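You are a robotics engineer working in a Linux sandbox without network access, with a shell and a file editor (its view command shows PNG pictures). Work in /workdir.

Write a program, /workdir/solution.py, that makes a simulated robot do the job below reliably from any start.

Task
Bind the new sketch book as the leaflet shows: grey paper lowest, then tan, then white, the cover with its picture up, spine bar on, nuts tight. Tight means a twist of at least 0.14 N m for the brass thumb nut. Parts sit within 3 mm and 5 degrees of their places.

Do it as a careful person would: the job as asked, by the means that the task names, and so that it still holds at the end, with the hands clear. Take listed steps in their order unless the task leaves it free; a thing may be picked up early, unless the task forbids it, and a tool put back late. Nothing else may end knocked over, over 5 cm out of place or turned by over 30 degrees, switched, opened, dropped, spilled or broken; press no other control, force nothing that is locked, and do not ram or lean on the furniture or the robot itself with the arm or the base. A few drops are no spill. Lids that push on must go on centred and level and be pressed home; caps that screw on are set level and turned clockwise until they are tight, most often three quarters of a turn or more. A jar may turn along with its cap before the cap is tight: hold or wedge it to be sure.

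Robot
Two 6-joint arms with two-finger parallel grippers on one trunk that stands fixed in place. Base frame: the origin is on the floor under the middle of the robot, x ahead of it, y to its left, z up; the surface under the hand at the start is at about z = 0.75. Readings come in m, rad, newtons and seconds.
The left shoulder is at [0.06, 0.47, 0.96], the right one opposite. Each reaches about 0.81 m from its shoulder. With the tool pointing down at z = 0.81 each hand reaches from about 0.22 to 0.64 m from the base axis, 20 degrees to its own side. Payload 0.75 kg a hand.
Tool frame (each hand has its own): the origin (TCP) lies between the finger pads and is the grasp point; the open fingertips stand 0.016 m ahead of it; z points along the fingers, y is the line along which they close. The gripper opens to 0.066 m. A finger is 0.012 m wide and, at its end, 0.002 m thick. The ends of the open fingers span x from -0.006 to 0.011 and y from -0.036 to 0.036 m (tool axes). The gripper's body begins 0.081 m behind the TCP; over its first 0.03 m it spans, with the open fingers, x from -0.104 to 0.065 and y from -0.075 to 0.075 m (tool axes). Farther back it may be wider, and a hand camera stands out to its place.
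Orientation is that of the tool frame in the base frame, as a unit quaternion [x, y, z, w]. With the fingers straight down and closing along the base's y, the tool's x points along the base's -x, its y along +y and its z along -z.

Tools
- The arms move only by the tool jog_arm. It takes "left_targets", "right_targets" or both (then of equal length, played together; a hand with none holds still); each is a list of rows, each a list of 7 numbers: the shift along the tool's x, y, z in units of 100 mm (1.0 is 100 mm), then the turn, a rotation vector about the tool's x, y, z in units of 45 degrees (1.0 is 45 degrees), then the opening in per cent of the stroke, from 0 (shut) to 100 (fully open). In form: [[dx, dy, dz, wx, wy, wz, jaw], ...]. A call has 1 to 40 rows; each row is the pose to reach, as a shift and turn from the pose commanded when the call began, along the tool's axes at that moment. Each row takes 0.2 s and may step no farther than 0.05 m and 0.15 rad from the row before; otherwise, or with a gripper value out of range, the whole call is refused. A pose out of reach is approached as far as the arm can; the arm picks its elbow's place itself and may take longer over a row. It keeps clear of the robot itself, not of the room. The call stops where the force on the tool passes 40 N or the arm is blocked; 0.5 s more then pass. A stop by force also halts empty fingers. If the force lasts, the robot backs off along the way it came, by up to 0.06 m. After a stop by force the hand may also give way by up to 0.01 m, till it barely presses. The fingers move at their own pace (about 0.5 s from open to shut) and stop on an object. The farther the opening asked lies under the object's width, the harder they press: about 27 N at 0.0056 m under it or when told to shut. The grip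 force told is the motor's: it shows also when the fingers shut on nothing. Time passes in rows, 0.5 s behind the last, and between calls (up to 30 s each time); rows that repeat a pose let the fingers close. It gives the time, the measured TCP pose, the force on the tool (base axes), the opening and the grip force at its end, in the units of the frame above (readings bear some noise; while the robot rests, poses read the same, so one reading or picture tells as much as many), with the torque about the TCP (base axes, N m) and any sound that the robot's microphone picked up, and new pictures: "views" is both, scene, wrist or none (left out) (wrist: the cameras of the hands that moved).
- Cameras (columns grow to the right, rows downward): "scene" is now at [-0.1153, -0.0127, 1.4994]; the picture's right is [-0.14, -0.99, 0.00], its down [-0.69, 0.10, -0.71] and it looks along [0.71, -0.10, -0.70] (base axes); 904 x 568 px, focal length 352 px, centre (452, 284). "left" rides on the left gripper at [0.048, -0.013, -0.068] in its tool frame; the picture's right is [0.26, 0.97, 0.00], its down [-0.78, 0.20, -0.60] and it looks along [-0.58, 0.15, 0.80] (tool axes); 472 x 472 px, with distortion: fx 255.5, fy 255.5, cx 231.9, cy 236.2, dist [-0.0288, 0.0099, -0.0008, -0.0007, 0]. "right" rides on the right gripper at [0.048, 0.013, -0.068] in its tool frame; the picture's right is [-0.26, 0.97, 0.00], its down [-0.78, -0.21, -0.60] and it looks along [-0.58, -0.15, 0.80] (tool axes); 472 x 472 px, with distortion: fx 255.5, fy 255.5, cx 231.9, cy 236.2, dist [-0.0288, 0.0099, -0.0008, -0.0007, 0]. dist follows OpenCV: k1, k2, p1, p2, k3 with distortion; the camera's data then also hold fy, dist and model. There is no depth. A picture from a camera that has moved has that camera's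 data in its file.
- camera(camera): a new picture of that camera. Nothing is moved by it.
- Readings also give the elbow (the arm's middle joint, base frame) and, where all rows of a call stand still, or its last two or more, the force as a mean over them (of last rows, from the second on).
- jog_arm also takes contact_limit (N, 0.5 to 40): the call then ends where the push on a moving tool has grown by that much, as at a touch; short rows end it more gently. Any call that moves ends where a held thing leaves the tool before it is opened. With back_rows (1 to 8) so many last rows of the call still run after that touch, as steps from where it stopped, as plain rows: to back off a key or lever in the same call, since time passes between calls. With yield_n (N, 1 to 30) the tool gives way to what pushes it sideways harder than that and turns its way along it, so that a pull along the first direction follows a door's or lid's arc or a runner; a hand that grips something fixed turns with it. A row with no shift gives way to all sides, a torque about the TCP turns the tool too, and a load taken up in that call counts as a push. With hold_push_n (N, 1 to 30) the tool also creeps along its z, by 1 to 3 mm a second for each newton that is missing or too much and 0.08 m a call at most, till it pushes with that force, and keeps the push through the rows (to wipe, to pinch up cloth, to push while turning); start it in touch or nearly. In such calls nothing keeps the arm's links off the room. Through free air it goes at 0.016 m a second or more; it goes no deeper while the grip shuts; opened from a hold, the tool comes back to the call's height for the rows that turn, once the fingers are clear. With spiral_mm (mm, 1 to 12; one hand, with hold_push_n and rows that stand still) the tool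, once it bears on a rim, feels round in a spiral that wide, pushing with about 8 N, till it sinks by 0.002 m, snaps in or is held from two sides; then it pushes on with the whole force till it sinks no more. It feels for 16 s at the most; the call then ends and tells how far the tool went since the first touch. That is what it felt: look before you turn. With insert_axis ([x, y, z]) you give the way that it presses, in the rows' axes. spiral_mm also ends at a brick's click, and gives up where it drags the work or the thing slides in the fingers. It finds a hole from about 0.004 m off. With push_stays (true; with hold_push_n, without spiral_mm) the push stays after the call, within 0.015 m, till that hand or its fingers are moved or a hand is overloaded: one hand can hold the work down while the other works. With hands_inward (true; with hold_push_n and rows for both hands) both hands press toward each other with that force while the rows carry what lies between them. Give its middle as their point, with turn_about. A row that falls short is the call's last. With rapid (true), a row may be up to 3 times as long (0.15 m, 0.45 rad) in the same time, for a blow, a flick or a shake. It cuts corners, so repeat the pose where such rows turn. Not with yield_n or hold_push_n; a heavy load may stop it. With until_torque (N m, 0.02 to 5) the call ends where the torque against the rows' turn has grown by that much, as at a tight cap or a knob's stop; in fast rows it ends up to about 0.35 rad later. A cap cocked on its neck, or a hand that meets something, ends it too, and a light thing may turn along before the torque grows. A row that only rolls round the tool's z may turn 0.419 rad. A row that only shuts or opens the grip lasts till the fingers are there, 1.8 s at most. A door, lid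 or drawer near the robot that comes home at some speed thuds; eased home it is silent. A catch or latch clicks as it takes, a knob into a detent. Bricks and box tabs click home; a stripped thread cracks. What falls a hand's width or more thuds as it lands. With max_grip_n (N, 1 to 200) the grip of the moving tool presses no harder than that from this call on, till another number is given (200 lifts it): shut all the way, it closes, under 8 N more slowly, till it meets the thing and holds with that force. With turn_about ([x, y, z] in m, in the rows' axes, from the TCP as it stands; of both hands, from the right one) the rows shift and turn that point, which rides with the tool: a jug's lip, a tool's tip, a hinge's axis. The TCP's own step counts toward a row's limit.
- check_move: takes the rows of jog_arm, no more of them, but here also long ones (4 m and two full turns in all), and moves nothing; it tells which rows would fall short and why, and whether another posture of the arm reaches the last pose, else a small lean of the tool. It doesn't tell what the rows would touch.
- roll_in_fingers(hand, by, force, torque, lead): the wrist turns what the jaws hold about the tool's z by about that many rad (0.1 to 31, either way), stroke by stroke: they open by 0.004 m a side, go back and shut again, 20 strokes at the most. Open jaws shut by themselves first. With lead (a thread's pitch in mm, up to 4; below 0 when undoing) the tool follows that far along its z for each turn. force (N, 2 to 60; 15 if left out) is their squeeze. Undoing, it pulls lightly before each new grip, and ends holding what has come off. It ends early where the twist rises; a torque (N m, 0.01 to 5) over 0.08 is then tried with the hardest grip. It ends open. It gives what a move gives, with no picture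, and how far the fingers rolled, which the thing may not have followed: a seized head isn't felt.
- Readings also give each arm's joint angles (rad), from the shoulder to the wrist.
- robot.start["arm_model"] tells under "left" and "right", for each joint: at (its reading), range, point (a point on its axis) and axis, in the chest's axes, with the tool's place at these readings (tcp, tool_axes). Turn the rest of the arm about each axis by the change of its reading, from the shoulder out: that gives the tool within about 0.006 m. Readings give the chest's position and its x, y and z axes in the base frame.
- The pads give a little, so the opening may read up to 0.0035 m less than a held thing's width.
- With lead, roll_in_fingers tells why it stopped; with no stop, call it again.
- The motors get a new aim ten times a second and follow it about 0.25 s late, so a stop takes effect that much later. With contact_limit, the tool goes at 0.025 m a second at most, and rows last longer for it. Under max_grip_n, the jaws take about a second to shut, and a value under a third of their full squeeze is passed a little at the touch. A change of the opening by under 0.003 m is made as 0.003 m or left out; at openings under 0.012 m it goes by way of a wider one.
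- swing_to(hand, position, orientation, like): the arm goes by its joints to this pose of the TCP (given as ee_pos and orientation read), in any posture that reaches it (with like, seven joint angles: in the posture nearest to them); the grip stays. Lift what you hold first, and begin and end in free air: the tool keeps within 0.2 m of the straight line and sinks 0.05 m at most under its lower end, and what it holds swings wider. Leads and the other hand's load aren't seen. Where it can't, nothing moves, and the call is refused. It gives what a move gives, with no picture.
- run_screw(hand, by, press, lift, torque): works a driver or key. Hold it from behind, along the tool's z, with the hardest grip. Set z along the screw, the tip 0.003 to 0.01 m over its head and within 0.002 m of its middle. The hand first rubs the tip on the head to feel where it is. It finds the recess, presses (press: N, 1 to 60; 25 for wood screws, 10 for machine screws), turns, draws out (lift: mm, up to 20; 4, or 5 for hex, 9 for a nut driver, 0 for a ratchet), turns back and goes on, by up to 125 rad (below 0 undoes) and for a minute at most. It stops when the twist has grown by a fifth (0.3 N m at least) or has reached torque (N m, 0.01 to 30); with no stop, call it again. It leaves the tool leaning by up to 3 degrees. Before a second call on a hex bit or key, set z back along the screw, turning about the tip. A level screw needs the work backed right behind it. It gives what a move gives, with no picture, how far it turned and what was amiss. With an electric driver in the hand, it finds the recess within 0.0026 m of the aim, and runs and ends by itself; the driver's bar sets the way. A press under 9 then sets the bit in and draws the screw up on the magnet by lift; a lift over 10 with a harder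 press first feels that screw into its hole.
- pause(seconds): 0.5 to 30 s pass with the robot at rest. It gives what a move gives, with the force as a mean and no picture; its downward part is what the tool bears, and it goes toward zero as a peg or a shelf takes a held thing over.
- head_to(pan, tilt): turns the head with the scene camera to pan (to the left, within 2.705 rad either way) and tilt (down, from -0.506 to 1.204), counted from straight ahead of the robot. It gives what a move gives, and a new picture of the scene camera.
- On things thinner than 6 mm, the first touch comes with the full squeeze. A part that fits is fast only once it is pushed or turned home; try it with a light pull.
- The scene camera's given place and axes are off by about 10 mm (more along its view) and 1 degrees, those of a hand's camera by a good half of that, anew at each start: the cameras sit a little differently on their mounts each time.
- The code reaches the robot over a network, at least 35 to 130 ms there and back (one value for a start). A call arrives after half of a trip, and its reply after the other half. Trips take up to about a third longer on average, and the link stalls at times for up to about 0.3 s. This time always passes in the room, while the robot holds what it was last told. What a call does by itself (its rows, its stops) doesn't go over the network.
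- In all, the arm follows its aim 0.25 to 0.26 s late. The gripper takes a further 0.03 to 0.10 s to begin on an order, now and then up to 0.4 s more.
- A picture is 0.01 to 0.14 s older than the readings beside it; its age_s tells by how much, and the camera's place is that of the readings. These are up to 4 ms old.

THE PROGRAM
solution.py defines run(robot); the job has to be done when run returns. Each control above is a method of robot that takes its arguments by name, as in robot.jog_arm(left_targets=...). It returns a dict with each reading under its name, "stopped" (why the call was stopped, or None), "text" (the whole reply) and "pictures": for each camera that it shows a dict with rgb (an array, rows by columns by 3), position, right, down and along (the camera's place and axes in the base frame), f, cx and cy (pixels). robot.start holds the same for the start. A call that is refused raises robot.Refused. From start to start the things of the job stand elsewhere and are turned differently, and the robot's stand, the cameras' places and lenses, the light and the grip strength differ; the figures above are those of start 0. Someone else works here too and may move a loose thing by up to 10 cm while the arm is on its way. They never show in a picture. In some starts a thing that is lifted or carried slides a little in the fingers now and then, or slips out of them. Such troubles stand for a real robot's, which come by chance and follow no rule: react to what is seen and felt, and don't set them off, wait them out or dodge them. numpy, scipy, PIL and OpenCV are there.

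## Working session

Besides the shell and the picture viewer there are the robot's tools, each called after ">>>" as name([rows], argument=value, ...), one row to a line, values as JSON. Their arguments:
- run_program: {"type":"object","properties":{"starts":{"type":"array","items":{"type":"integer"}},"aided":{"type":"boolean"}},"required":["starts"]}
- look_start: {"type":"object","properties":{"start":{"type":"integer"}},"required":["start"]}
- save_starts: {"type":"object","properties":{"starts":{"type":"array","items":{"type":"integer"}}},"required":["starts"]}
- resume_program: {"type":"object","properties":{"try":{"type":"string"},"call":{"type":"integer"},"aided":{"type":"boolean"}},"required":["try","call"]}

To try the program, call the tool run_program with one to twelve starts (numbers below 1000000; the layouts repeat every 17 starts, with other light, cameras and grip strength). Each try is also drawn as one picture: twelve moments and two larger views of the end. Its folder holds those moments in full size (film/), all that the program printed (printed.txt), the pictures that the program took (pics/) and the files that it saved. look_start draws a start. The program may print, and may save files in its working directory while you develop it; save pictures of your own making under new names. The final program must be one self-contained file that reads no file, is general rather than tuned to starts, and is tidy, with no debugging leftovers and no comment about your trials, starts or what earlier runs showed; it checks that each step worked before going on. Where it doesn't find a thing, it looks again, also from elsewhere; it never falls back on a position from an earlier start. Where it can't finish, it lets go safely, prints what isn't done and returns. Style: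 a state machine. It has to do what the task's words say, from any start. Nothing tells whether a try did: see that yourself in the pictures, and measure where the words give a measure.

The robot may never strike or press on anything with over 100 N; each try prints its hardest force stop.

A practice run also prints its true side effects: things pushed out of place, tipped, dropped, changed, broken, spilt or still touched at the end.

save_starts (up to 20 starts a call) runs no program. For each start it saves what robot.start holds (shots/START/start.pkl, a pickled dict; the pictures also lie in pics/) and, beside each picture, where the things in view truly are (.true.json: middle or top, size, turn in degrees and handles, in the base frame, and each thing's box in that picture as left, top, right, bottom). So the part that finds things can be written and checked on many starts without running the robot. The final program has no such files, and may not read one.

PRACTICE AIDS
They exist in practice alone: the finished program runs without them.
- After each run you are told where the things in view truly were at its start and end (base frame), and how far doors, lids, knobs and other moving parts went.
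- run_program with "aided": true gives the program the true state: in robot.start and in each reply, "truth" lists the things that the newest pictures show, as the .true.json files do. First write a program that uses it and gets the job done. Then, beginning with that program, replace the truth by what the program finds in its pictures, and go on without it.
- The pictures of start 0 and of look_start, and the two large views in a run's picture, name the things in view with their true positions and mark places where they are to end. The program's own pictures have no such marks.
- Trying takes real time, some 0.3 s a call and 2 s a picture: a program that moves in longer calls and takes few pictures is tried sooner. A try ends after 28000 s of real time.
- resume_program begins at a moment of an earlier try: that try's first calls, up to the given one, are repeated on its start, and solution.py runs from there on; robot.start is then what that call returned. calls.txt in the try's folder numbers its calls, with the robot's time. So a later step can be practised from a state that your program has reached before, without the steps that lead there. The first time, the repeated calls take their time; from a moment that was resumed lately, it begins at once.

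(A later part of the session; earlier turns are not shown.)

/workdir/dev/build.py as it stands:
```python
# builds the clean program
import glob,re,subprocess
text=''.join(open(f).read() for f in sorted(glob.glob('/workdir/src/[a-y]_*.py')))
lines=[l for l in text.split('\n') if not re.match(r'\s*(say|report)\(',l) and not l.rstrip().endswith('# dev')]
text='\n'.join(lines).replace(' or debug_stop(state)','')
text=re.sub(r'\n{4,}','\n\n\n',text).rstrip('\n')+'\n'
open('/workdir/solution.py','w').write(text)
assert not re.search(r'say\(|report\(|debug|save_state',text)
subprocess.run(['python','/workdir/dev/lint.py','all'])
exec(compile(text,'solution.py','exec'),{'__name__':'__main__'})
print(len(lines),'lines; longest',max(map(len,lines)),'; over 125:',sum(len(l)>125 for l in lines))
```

>>> run_program(starts=[59,70,71,72,73,74,75,76,77,78,79,80], aided=true)

```text
start 59: the program ran to its end; ended at 904 s after 617 calls; force stops 0; side effects: none; picture: runs/057_start59/film.png
truly, at the start (base frame, m): back cover with posts middle [0.475, 0.005, 0.804], turned -90.0 degrees; grey paper block middle [0.465, -0.245, 0.86], turned 162.0 degrees; tan paper block middle [0.465, -0.335, 0.86], turned 140.0 degrees; white paper block middle [0.465, -0.2, 0.86], turned 148.0 degrees; front cover with daisies middle [0.465, -0.288, 0.863], turned 90.0 degrees; spine bar middle [0.465, 0.18, 0.776], turned -90.0 degrees; brass thumb nut middle [0.416, 0.314, 0.769], turned 146.0 degrees; brass thumb nut middle [0.334, 0.082, 0.769], turned 30.0 degrees; brass thumb nut middle [0.581, 0.276, 0.769], turned 149.0 degrees; binding drawing board middle [0.565, -0.03, 0.773], turned -90.0 degrees; leaflet middle [0.722, -0.03, 0.895], turned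 -90.0 degrees
truly, at the end (base frame, m): grey paper block middle [0.474, 0.008, 0.792], turned -91.0 degrees; tan paper block middle [0.475, 0.008, 0.797], turned -91.0 degrees; white paper block middle [0.474, 0.008, 0.802], turned -91.0 degrees; front cover with daisies middle [0.474, 0.006, 0.806], turned -91.0 degrees; spine bar middle [0.475, 0.088, 0.811], turned -91.0 degrees; brass thumb nut middle [0.428, 0.088, 0.821], turned 135.0 degrees; brass thumb nut middle [0.475, 0.088, 0.821], turned 56.0 degrees; brass thumb nut middle [0.522, 0.087, 0.821], turned 159.0 degrees; daisy card set middle [0.59, -0.707, 0.759], turned -93.0 degrees; red paint tin middle [0.69, -0.707, 0.76], turned -87.0 degrees; binding drawing board middle [0.565, -0.029, 0.773], turned -90.0 degrees
wipe_plate: the grey paper had to be wiped into its place
take_nut: the nut isn't where it was seen
take_nut: the nut isn't where it was seen
The sketch book is bound.

start 70: the program ran to its end; ended at 1042 s after 709 calls; force stops 0; side effects: none; picture: runs/057_start70/film.png
truly, at the start (base frame, m): back cover with posts middle [0.525, 0.005, 0.804], turned -90.0 degrees; grey paper block middle [0.515, -0.245, 0.86], turned 165.0 degrees; tan paper block middle [0.515, -0.335, 0.86], turned 140.0 degrees; white paper block middle [0.515, -0.2, 0.86], turned 149.0 degrees; front cover with daisies middle [0.515, -0.288, 0.863], turned 90.0 degrees; spine bar middle [0.515, 0.18, 0.776], turned -90.0 degrees; brass thumb nut middle [0.56, 0.352, 0.756], turned 87.0 degrees; brass thumb nut middle [0.664, 0.227, 0.769], turned 48.0 degrees; brass thumb nut middle [0.408, 0.152, 0.769], turned 110.0 degrees; binding drawing board middle [0.615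, -0.03, 0.773], turned -90.0 degrees
truly, at the end (base frame, m): back cover with posts middle [0.521, 0.01, 0.804], turned -90.0 degrees; grey paper block middle [0.521, 0.011, 0.792], turned -90.0 degrees; tan paper block middle [0.522, 0.012, 0.797], turned -90.0 degrees; white paper block middle [0.521, 0.012, 0.802], turned -90.0 degrees; front cover with daisies middle [0.522, 0.009, 0.806], turned -90.0 degrees; spine bar middle [0.521, 0.091, 0.811], turned -90.0 degrees; brass thumb nut middle [0.474, 0.09, 0.821], turned 158.0 degrees; brass thumb nut middle [0.521, 0.091, 0.821], turned 23.0 degrees; brass thumb nut middle [0.568, 0.091, 0.821], turned 137.0 degrees; binding drawing board middle [0.612, -0.026, 0.773], turned -90.0 degrees
study_nut: a nut isn't where it was seen
right_nut: the left arm was stopped: stopped in row 7 (left hand): the held thing left the tool; the commanded pose is now the measured one
take_nut: the nut isn't where it was seen
The sketch book is bound.

start 71: the program ran to its end; ended at 756 s after 531 calls; force stops 0; side effects: none; picture: runs/057_start71/film.png
truly, at the start (base frame, m): back cover with posts middle [0.475, 0.055, 0.804], turned -90.0 degrees; grey paper block middle [0.465, -0.195, 0.86], turned 164.0 degrees; tan paper block middle [0.465, -0.285, 0.86], turned 144.0 degrees; white paper block middle [0.465, -0.15, 0.86], turned 151.0 degrees; front cover with daisies middle [0.465, -0.238, 0.863], turned 90.0 degrees; spine bar middle [0.465, 0.23, 0.776], turned -90.0 degrees; brass thumb nut middle [0.35, 0.334, 0.769], turned -21.0 degrees; brass thumb nut middle [0.342, 0.218, 0.769], turned -161.0 degrees; brass thumb nut middle [0.311, 0.311, 0.769], turned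 -99.0 degrees; daisy card set middle [0.59, -0.657, 0.759], turned -93.0 degrees
truly, at the end (base frame, m): back cover with posts middle [0.47, 0.061, 0.804], turned -90.0 degrees; grey paper block middle [0.469, 0.062, 0.792], turned -90.0 degrees; tan paper block middle [0.468, 0.063, 0.797], turned -91.0 degrees; white paper block middle [0.469, 0.062, 0.802], turned -90.0 degrees; front cover with daisies middle [0.469, 0.06, 0.806], turned -90.0 degrees; spine bar middle [0.47, 0.143, 0.811], turned -90.0 degrees; brass thumb nut middle [0.47, 0.142, 0.821], turned -46.0 degrees; brass thumb nut middle [0.423, 0.142, 0.821], turned -165.0 degrees; brass thumb nut middle [0.517, 0.142, 0.821], turned -107.0 degrees; daisy card set middle [0.59, -0.657, 0.759], turned -93.0 degrees; red paint tin middle [0.69, -0.657, 0.76], turned -87.0 degrees; binding drawing board middle [0.561, 0.025, 0.773], turned -90.0 degrees
The sketch book is bound.

start 72: the program ran to its end; ended at 882 s after 618 calls; force stops 0; side effects: none; picture: runs/057_start72/film.png
truly, at the start (base frame, m): back cover with posts middle [0.475, 0.005, 0.804], turned -90.0 degrees; grey paper block middle [0.465, -0.245, 0.86], turned -122.0 degrees; tan paper block middle [0.465, -0.335, 0.86], turned -113.0 degrees; white paper block middle [0.465, -0.2, 0.86], turned -116.0 degrees; front cover with daisies middle [0.465, -0.288, 0.863], turned 90.0 degrees; spine bar middle [0.465, 0.18, 0.776], turned -90.0 degrees; brass thumb nut middle [0.296, 0.127, 0.759], turned -132.0 degrees; brass thumb nut middle [0.552, 0.381, 0.756], turned -78.0 degrees; brass thumb nut middle [0.459, 0.352, 0.756], turned 2.0 degrees; binding drawing board middle [0.565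, -0.03, 0.773], turned -90.0 degrees; leaflet middle [0.722, -0.03, 0.895], turned -90.0 degrees
truly, at the end (base frame, m): grey paper block middle [0.472, 0.009, 0.792], turned -91.0 degrees; tan paper block middle [0.474, 0.009, 0.797], turned -90.0 degrees; white paper block middle [0.472, 0.01, 0.802], turned -91.0 degrees; front cover with daisies middle [0.473, 0.007, 0.806], turned -90.0 degrees; spine bar middle [0.473, 0.089, 0.811], turned -90.0 degrees; brass thumb nut middle [0.474, 0.088, 0.821], turned 165.0 degrees; brass thumb nut middle [0.427, 0.089, 0.821], turned -121.0 degrees; brass thumb nut middle [0.521, 0.088, 0.821], turned 152.0 degrees; daisy card set middle [0.59, -0.707, 0.759], turned -93.0 degrees; red paint tin middle [0.69, -0.707, 0.76], turned -87.0 degrees; binding drawing board middle [0.564, -0.028, 0.773], turned -90.0 degrees
The sketch book is bound.

start 73: the program ran to its end; ended at 765 s after 558 calls; force stops 0; side effects: none; picture: runs/057_start73/film.png
truly, at the start (base frame, m): back cover with posts middle [0.475, 0.055, 0.804], turned -90.0 degrees; grey paper block middle [0.465, -0.195, 0.86], turned 166.0 degrees; tan paper block middle [0.465, -0.285, 0.86], turned 138.0 degrees; white paper block middle [0.465, -0.15, 0.86], turned 147.0 degrees; front cover with daisies middle [0.465, -0.238, 0.863], turned 90.0 degrees; spine bar middle [0.465, 0.23, 0.776], turned -90.0 degrees; brass thumb nut middle [0.463, 0.436, 0.756], turned -9.0 degrees; brass thumb nut middle [0.321, 0.406, 0.756], turned -98.0 degrees; brass thumb nut middle [0.635, 0.312, 0.769], turned 170.0 degrees; daisy card set middle [0.59, -0.657, 0.759], turned -93.0 degrees; red paint tin middle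 [0.69, -0.657, 0.76], turned -87.0 degrees
truly, at the end (base frame, m): back cover with posts middle [0.476, 0.056, 0.804], turned -90.0 degrees; grey paper block middle [0.477, 0.058, 0.792], turned -90.0 degrees; tan paper block middle [0.476, 0.058, 0.797], turned -90.0 degrees; white paper block middle [0.477, 0.058, 0.802], turned -90.0 degrees; front cover with daisies middle [0.477, 0.056, 0.806], turned -90.0 degrees; spine bar middle [0.476, 0.138, 0.811], turned -90.0 degrees; brass thumb nut middle [0.43, 0.138, 0.821], turned -114.0 degrees; brass thumb nut middle [0.524, 0.137, 0.821], turned -102.0 degrees; brass thumb nut middle [0.477, 0.137, 0.821], turned 132.0 degrees; daisy card set middle [0.59, -0.657, 0.759], turned -93.0 degrees; red paint tin middle [0.69, -0.657, 0.76], turned -87.0 degrees; binding drawing board middle [0.566, 0.021, 0.773], turned -90.0 degrees
study_nut: a nut isn't where it was seen
The sketch book is bound.

start 74: the program ran to its end; ended at 941 s after 736 calls; force stops 0; side effects: none; picture: runs/057_start74/film.png
truly, at the start (base frame, m): back cover with posts middle [0.425, -0.095, 0.804], turned -90.0 degrees; grey paper block middle [0.415, -0.345, 0.86], turned 167.0 degrees; tan paper block middle [0.415, -0.435, 0.86], turned 143.0 degrees; white paper block middle [0.415, -0.3, 0.86], turned 152.0 degrees; front cover with daisies middle [0.415, -0.388, 0.863], turned 90.0 degrees; spine bar middle [0.415, 0.08, 0.776], turned -90.0 degrees; brass thumb nut middle [0.299, 0.025, 0.769], turned -146.0 degrees; brass thumb nut middle [0.373, 0.123, 0.769], turned 121.0 degrees; brass thumb nut middle [0.422, 0.293, 0.756], turned 125.0 degrees; binding drawing board middle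 [0.515, -0.13, 0.773], turned -90.0 degrees; leaflet middle [0.672, -0.13, 0.895], turned -90.0 degrees
truly, at the end (base frame, m): back cover with posts middle [0.408, -0.087, 0.804], turned -89.0 degrees; grey paper block middle [0.408, -0.086, 0.792], turned -89.0 degrees; tan paper block middle [0.408, -0.086, 0.797], turned -89.0 degrees; white paper block middle [0.409, -0.085, 0.802], turned -88.0 degrees; front cover with daisies middle [0.41, -0.087, 0.806], turned -88.0 degrees; spine bar middle [0.407, -0.005, 0.811], turned -89.0 degrees; brass thumb nut middle [0.36, -0.007, 0.821], turned -140.0 degrees; brass thumb nut middle [0.454, -0.005, 0.821], turned 96.0 degrees; brass thumb nut middle [0.407, -0.006, 0.821], turned 95.0 degrees; binding drawing board middle [0.499, -0.121, 0.773], turned -89.0 degrees
The sketch book is bound.

start 75: the program ran to its end; ended at 799 s after 603 calls; force stops 0; side effects: none; picture: runs/057_start75/film.png
truly, at the start (base frame, m): back cover with posts middle [0.475, 0.055, 0.804], turned -90.0 degrees; grey paper block middle [0.465, -0.195, 0.86], turned 164.0 degrees; tan paper block middle [0.465, -0.285, 0.86], turned 144.0 degrees; white paper block middle [0.465, -0.15, 0.86], turned 151.0 degrees; front cover with daisies middle [0.465, -0.238, 0.863], turned 90.0 degrees; spine bar middle [0.465, 0.23, 0.776], turned -90.0 degrees; brass thumb nut middle [0.334, 0.353, 0.769], turned -82.0 degrees; brass thumb nut middle [0.355, 0.175, 0.769], turned -92.0 degrees; brass thumb nut middle [0.34, 0.287, 0.769], turned 83.0 degrees; binding drawing board middle [0.565, 0.02, 0.773], turned -90.0 degrees; leaflet middle [0.722, 0.02, 0.895], turned -90.0 degrees
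truly, at the end (base frame, m): back cover with posts middle [0.476, 0.057, 0.804], turned -90.0 degrees; grey paper block middle [0.476, 0.058, 0.792], turned -90.0 degrees; tan paper block middle [0.476, 0.059, 0.797], turned -91.0 degrees; white paper block middle [0.476, 0.059, 0.802], turned -90.0 degrees; front cover with daisies middle [0.476, 0.057, 0.806], turned -90.0 degrees; spine bar middle [0.475, 0.137, 0.811], turned -90.0 degrees; brass thumb nut middle [0.429, 0.138, 0.821], turned -156.0 degrees; brass thumb nut middle [0.476, 0.138, 0.821], turned -139.0 degrees; brass thumb nut middle [0.523, 0.138, 0.821], turned 30.0 degrees; daisy card set middle [0.59, -0.657, 0.759], turned -93.0 degrees; red paint tin middle [0.69, -0.657, 0.76], turned -87.0 degrees; binding drawing board middle [0.565, 0.021, 0.773], turned -90.0 degrees
wipe_plate: the grey paper had to be wiped into its place
The sketch book is bound.

start 76: the program ran to its end; ended at 794 s after 556 calls; force stops 0; side effects: none; picture: runs/057_start76/film.png
truly, at the start (base frame, m): back cover with posts middle [0.475, 0.005, 0.804], turned -90.0 degrees; grey paper block middle [0.465, -0.245, 0.86], turned 162.0 degrees; tan paper block middle [0.465, -0.335, 0.86], turned 140.0 degrees; white paper block middle [0.465, -0.2, 0.86], turned 148.0 degrees; front cover with daisies middle [0.465, -0.288, 0.863], turned 90.0 degrees; spine bar middle [0.465, 0.18, 0.776], turned -90.0 degrees; brass thumb nut middle [0.416, 0.314, 0.769], turned 146.0 degrees; brass thumb nut middle [0.334, 0.082, 0.769], turned 30.0 degrees; brass thumb nut middle [0.581, 0.276, 0.769], turned 149.0 degrees; binding drawing board middle [0.565, -0.03, 0.773], turned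 -90.0 degrees; leaflet middle [0.722, -0.03, 0.895], turned -90.0 degrees
truly, at the end (base frame, m): back cover with posts middle [0.474, 0.007, 0.804], turned -90.0 degrees; grey paper block middle [0.474, 0.009, 0.792], turned -90.0 degrees; tan paper block middle [0.474, 0.009, 0.797], turned -90.0 degrees; white paper block middle [0.475, 0.009, 0.802], turned -90.0 degrees; front cover with daisies middle [0.475, 0.007, 0.806], turned -90.0 degrees; spine bar middle [0.474, 0.088, 0.811], turned -90.0 degrees; brass thumb nut middle [0.427, 0.088, 0.821], turned 170.0 degrees; brass thumb nut middle [0.521, 0.088, 0.821], turned -12.0 degrees; brass thumb nut middle [0.474, 0.088, 0.821], turned 65.0 degrees; daisy card set middle [0.59, -0.707, 0.759], turned -93.0 degrees; red paint tin middle [0.69, -0.707, 0.76], turned -87.0 degrees; binding drawing board middle [0.564, -0.029, 0.773], turned -90.0 degrees
take_plate: the grey paper isn't seen in the rack
study_nut: a nut isn't where it was seen
The sketch book is bound.

start 77: the program ran to its end; ended at 871 s after 591 calls; force stops 0; side effects: none; picture: runs/057_start77/film.png
truly, at the start (base frame, m): back cover with posts middle [0.425, -0.045, 0.804], turned -90.0 degrees; grey paper block middle [0.415, -0.295, 0.86], turned 163.0 degrees; tan paper block middle [0.415, -0.385, 0.86], turned 139.0 degrees; white paper block middle [0.415, -0.25, 0.86], turned 147.0 degrees; front cover with daisies middle [0.415, -0.338, 0.863], turned 90.0 degrees; spine bar middle [0.415, 0.13, 0.776], turned -90.0 degrees; brass thumb nut middle [0.519, 0.258, 0.769], turned 148.0 degrees; brass thumb nut middle [0.529, 0.031, 0.769], turned -48.0 degrees; brass thumb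 nut middle [0.335, 0.058, 0.769], turned 4.0 degrees; binding drawing board middle [0.515, -0.08, 0.773], turned -90.0 degrees
truly, at the end (base frame, m): grey paper block middle [0.423, -0.043, 0.792], turned -90.0 degrees; tan paper block middle [0.426, -0.043, 0.797], turned -89.0 degrees; white paper block middle [0.422, -0.043, 0.802], turned -91.0 degrees; front cover with daisies middle [0.423, -0.045, 0.806], turned -90.0 degrees; spine bar middle [0.424, 0.037, 0.811], turned -90.0 degrees; brass thumb nut middle [0.424, 0.036, 0.821], turned 115.0 degrees; brass thumb nut middle [0.377, 0.036, 0.821], turned 99.0 degrees; brass thumb nut middle [0.471, 0.036, 0.821], turned 7.0 degrees; daisy card set middle [0.54, -0.757, 0.759], turned -93.0 degrees; binding drawing board middle [0.514, -0.08, 0.773], turned -90.0 degrees; red paint tin middle [0.64, -0.757, 0.76], turned -87.0 degrees
The sketch book is bound.

start 78: the program ran to its end; ended at 763 s after 550 calls; force stops 0; side effects: none; picture: runs/057_start78/film.png
truly, at the start (base frame, m): back cover with posts middle [0.425, 0.005, 0.804], turned -90.0 degrees; grey paper block middle [0.415, -0.245, 0.86], turned 161.0 degrees; tan paper block middle [0.415, -0.335, 0.86], turned 138.0 degrees; white paper block middle [0.415, -0.2, 0.86], turned 146.0 degrees; front cover with daisies middle [0.415, -0.288, 0.863], turned 90.0 degrees; spine bar middle [0.415, 0.18, 0.776], turned -90.0 degrees; brass thumb nut middle [0.331, 0.315, 0.769], turned -77.0 degrees; brass thumb nut middle [0.49, 0.364, 0.756], turned -13.0 degrees; brass thumb nut middle [0.557, 0.277, 0.769], turned 32.0 degrees; binding drawing board middle [0.515, -0.03, 0.773], turned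 -90.0 degrees
truly, at the end (base frame, m): back cover with posts middle [0.425, 0.008, 0.804], turned -91.0 degrees; grey paper block middle [0.424, 0.009, 0.792], turned -91.0 degrees; tan paper block middle [0.424, 0.009, 0.797], turned -91.0 degrees; white paper block middle [0.423, 0.01, 0.802], turned -91.0 degrees; front cover with daisies middle [0.423, 0.008, 0.806], turned -91.0 degrees; spine bar middle [0.425, 0.089, 0.811], turned -91.0 degrees; brass thumb nut middle [0.379, 0.09, 0.821], turned 150.0 degrees; brass thumb nut middle [0.473, 0.088, 0.821], turned -101.0 degrees; brass thumb nut middle [0.426, 0.089, 0.821], turned -54.0 degrees; daisy card set middle [0.54, -0.707, 0.759], turned -93.0 degrees; red paint tin middle [0.64, -0.707, 0.76], turned -87.0 degrees; binding drawing board middle [0.515, -0.027, 0.773], turned -90.0 degrees
study_nut: a nut isn't where it was seen
The sketch book is bound.

start 79: the program ran to its end; ended at 771 s after 540 calls; force stops 0; side effects: none; picture: runs/057_start79/film.png
truly, at the start (base frame, m): back cover with posts middle [0.425, 0.055, 0.804], turned -90.0 degrees; grey paper block middle [0.415, -0.195, 0.86], turned 159.0 degrees; tan paper block middle [0.415, -0.285, 0.86], turned 137.0 degrees; white paper block middle [0.415, -0.15, 0.86], turned 145.0 degrees; front cover with daisies middle [0.415, -0.238, 0.863], turned 90.0 degrees; spine bar middle [0.415, 0.23, 0.776], turned -90.0 degrees; brass thumb nut middle [0.353, 0.359, 0.769], turned 59.0 degrees; brass thumb nut middle [0.497, 0.192, 0.769], turned -27.0 degrees; brass thumb nut middle [0.456, 0.358, 0.769], turned -6.0 degrees; binding drawing board middle [0.515, 0.02, 0.773], turned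 -90.0 degrees; leaflet middle [0.672, 0.02, 0.895], turned -90.0 degrees
truly, at the end (base frame, m): back cover with posts middle [0.424, 0.057, 0.804], turned -90.0 degrees; grey paper block middle [0.425, 0.059, 0.792], turned -90.0 degrees; tan paper block middle [0.422, 0.059, 0.797], turned -91.0 degrees; white paper block middle [0.422, 0.059, 0.802], turned -91.0 degrees; front cover with daisies middle [0.423, 0.057, 0.806], turned -90.0 degrees; spine bar middle [0.424, 0.139, 0.811], turned -90.0 degrees; brass thumb nut middle [0.471, 0.138, 0.821], turned 37.0 degrees; brass thumb nut middle [0.377, 0.138, 0.821], turned -3.0 degrees; brass thumb nut middle [0.424, 0.138, 0.821], turned -33.0 degrees; daisy card set middle [0.54, -0.657, 0.759], turned -93.0 degrees; red paint tin middle [0.64, -0.657, 0.76], turned -87.0 degrees; binding drawing board middle [0.515, 0.022, 0.773], turned -90.0 degrees
The sketch book is bound.

start 80: the program ran to its end; ended at 738 s after 524 calls; force stops 0; side effects: none; picture: runs/057_start80/film.png
truly, at the start (base frame, m): back cover with posts middle [0.475, 0.055, 0.804], turned -90.0 degrees; grey paper block middle [0.465, -0.195, 0.86], turned 162.0 degrees; tan paper block middle [0.465, -0.285, 0.86], turned 140.0 degrees; white paper block middle [0.465, -0.15, 0.86], turned 148.0 degrees; front cover with daisies middle [0.465, -0.238, 0.863], turned 90.0 degrees; spine bar middle [0.465, 0.23, 0.776], turned -90.0 degrees; brass thumb nut middle [0.528, 0.352, 0.769], turned -152.0 degrees; brass thumb nut middle [0.308, 0.177, 0.769], turned -160.0 degrees; brass thumb nut middle [0.512, 0.278, 0.769], turned 89.0 degrees; daisy card set middle [0.59, -0.657, 0.759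], turned -93.0 degrees; red paint tin middle [0.69, -0.657, 0.76], turned -87.0 degrees; binding drawing board middle [0.565, 0.02, 0.773], turned -90.0 degrees
truly, at the end (base frame, m): grey paper block middle [0.474, 0.058, 0.792], turned -91.0 degrees; tan paper block middle [0.473, 0.059, 0.797], turned -91.0 degrees; white paper block middle [0.474, 0.059, 0.802], turned -91.0 degrees; front cover with daisies middle [0.474, 0.057, 0.806], turned -90.0 degrees; spine bar middle [0.476, 0.137, 0.811], turned -91.0 degrees; brass thumb nut middle [0.476, 0.137, 0.821], turned 175.0 degrees; brass thumb nut middle [0.523, 0.137, 0.821], turned -155.0 degrees; brass thumb nut middle [0.429, 0.138, 0.821], turned 60.0 degrees; daisy card set middle [0.59, -0.657, 0.759], turned -93.0 degrees; red paint tin middle [0.69, -0.657, 0.76], turned -87.0 degrees; binding drawing board middle [0.565, 0.021, 0.773], turned -90.0 degrees
The sketch book is bound.
```

```bash
cd /workdir && python dev/first.py 057 2>&1 | tail -30; python dev/build.py; wc -l solution.py; awk 'length>120' solution.py | wc -l
```

```text
057 seatings 36 troubles 0 pictures [ 2.   2.   2.   3.  10.2 11. ] across [0.1 0.4 0.6 0.9 1.5 1.8] along [-2.6 -1.2 -0.6 -0.   0.8  1.4]
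   rise [-4.7 -3.2 -1.5 -0.7 -0.3  0.1] drift [ 0.3  0.7  1.3  1.8  2.6 15.8] off centre at end [ 0.7  0.9  1.3  2.   3.6 18.7]
unused local across measure
unused local along measure
unused local base slopes
unused local share hand_skin
unused local M backward
unused local axis within_reach
unused local points fits
unused local q learn_place
unused local back play
unused local labels spot_nuts
unused local walnut spot_bar
unused local a shows_hole
unused local way resting_nut
unused local y read_rack
unused local grid shows_picture
unused local obstacles choose
unused local middle rake_nut
unused local blocked rake_nut
unused: ['run']
unused attrs: []
1890 lines; longest 133 ; over 125: 11
1889 solution.py
39
```

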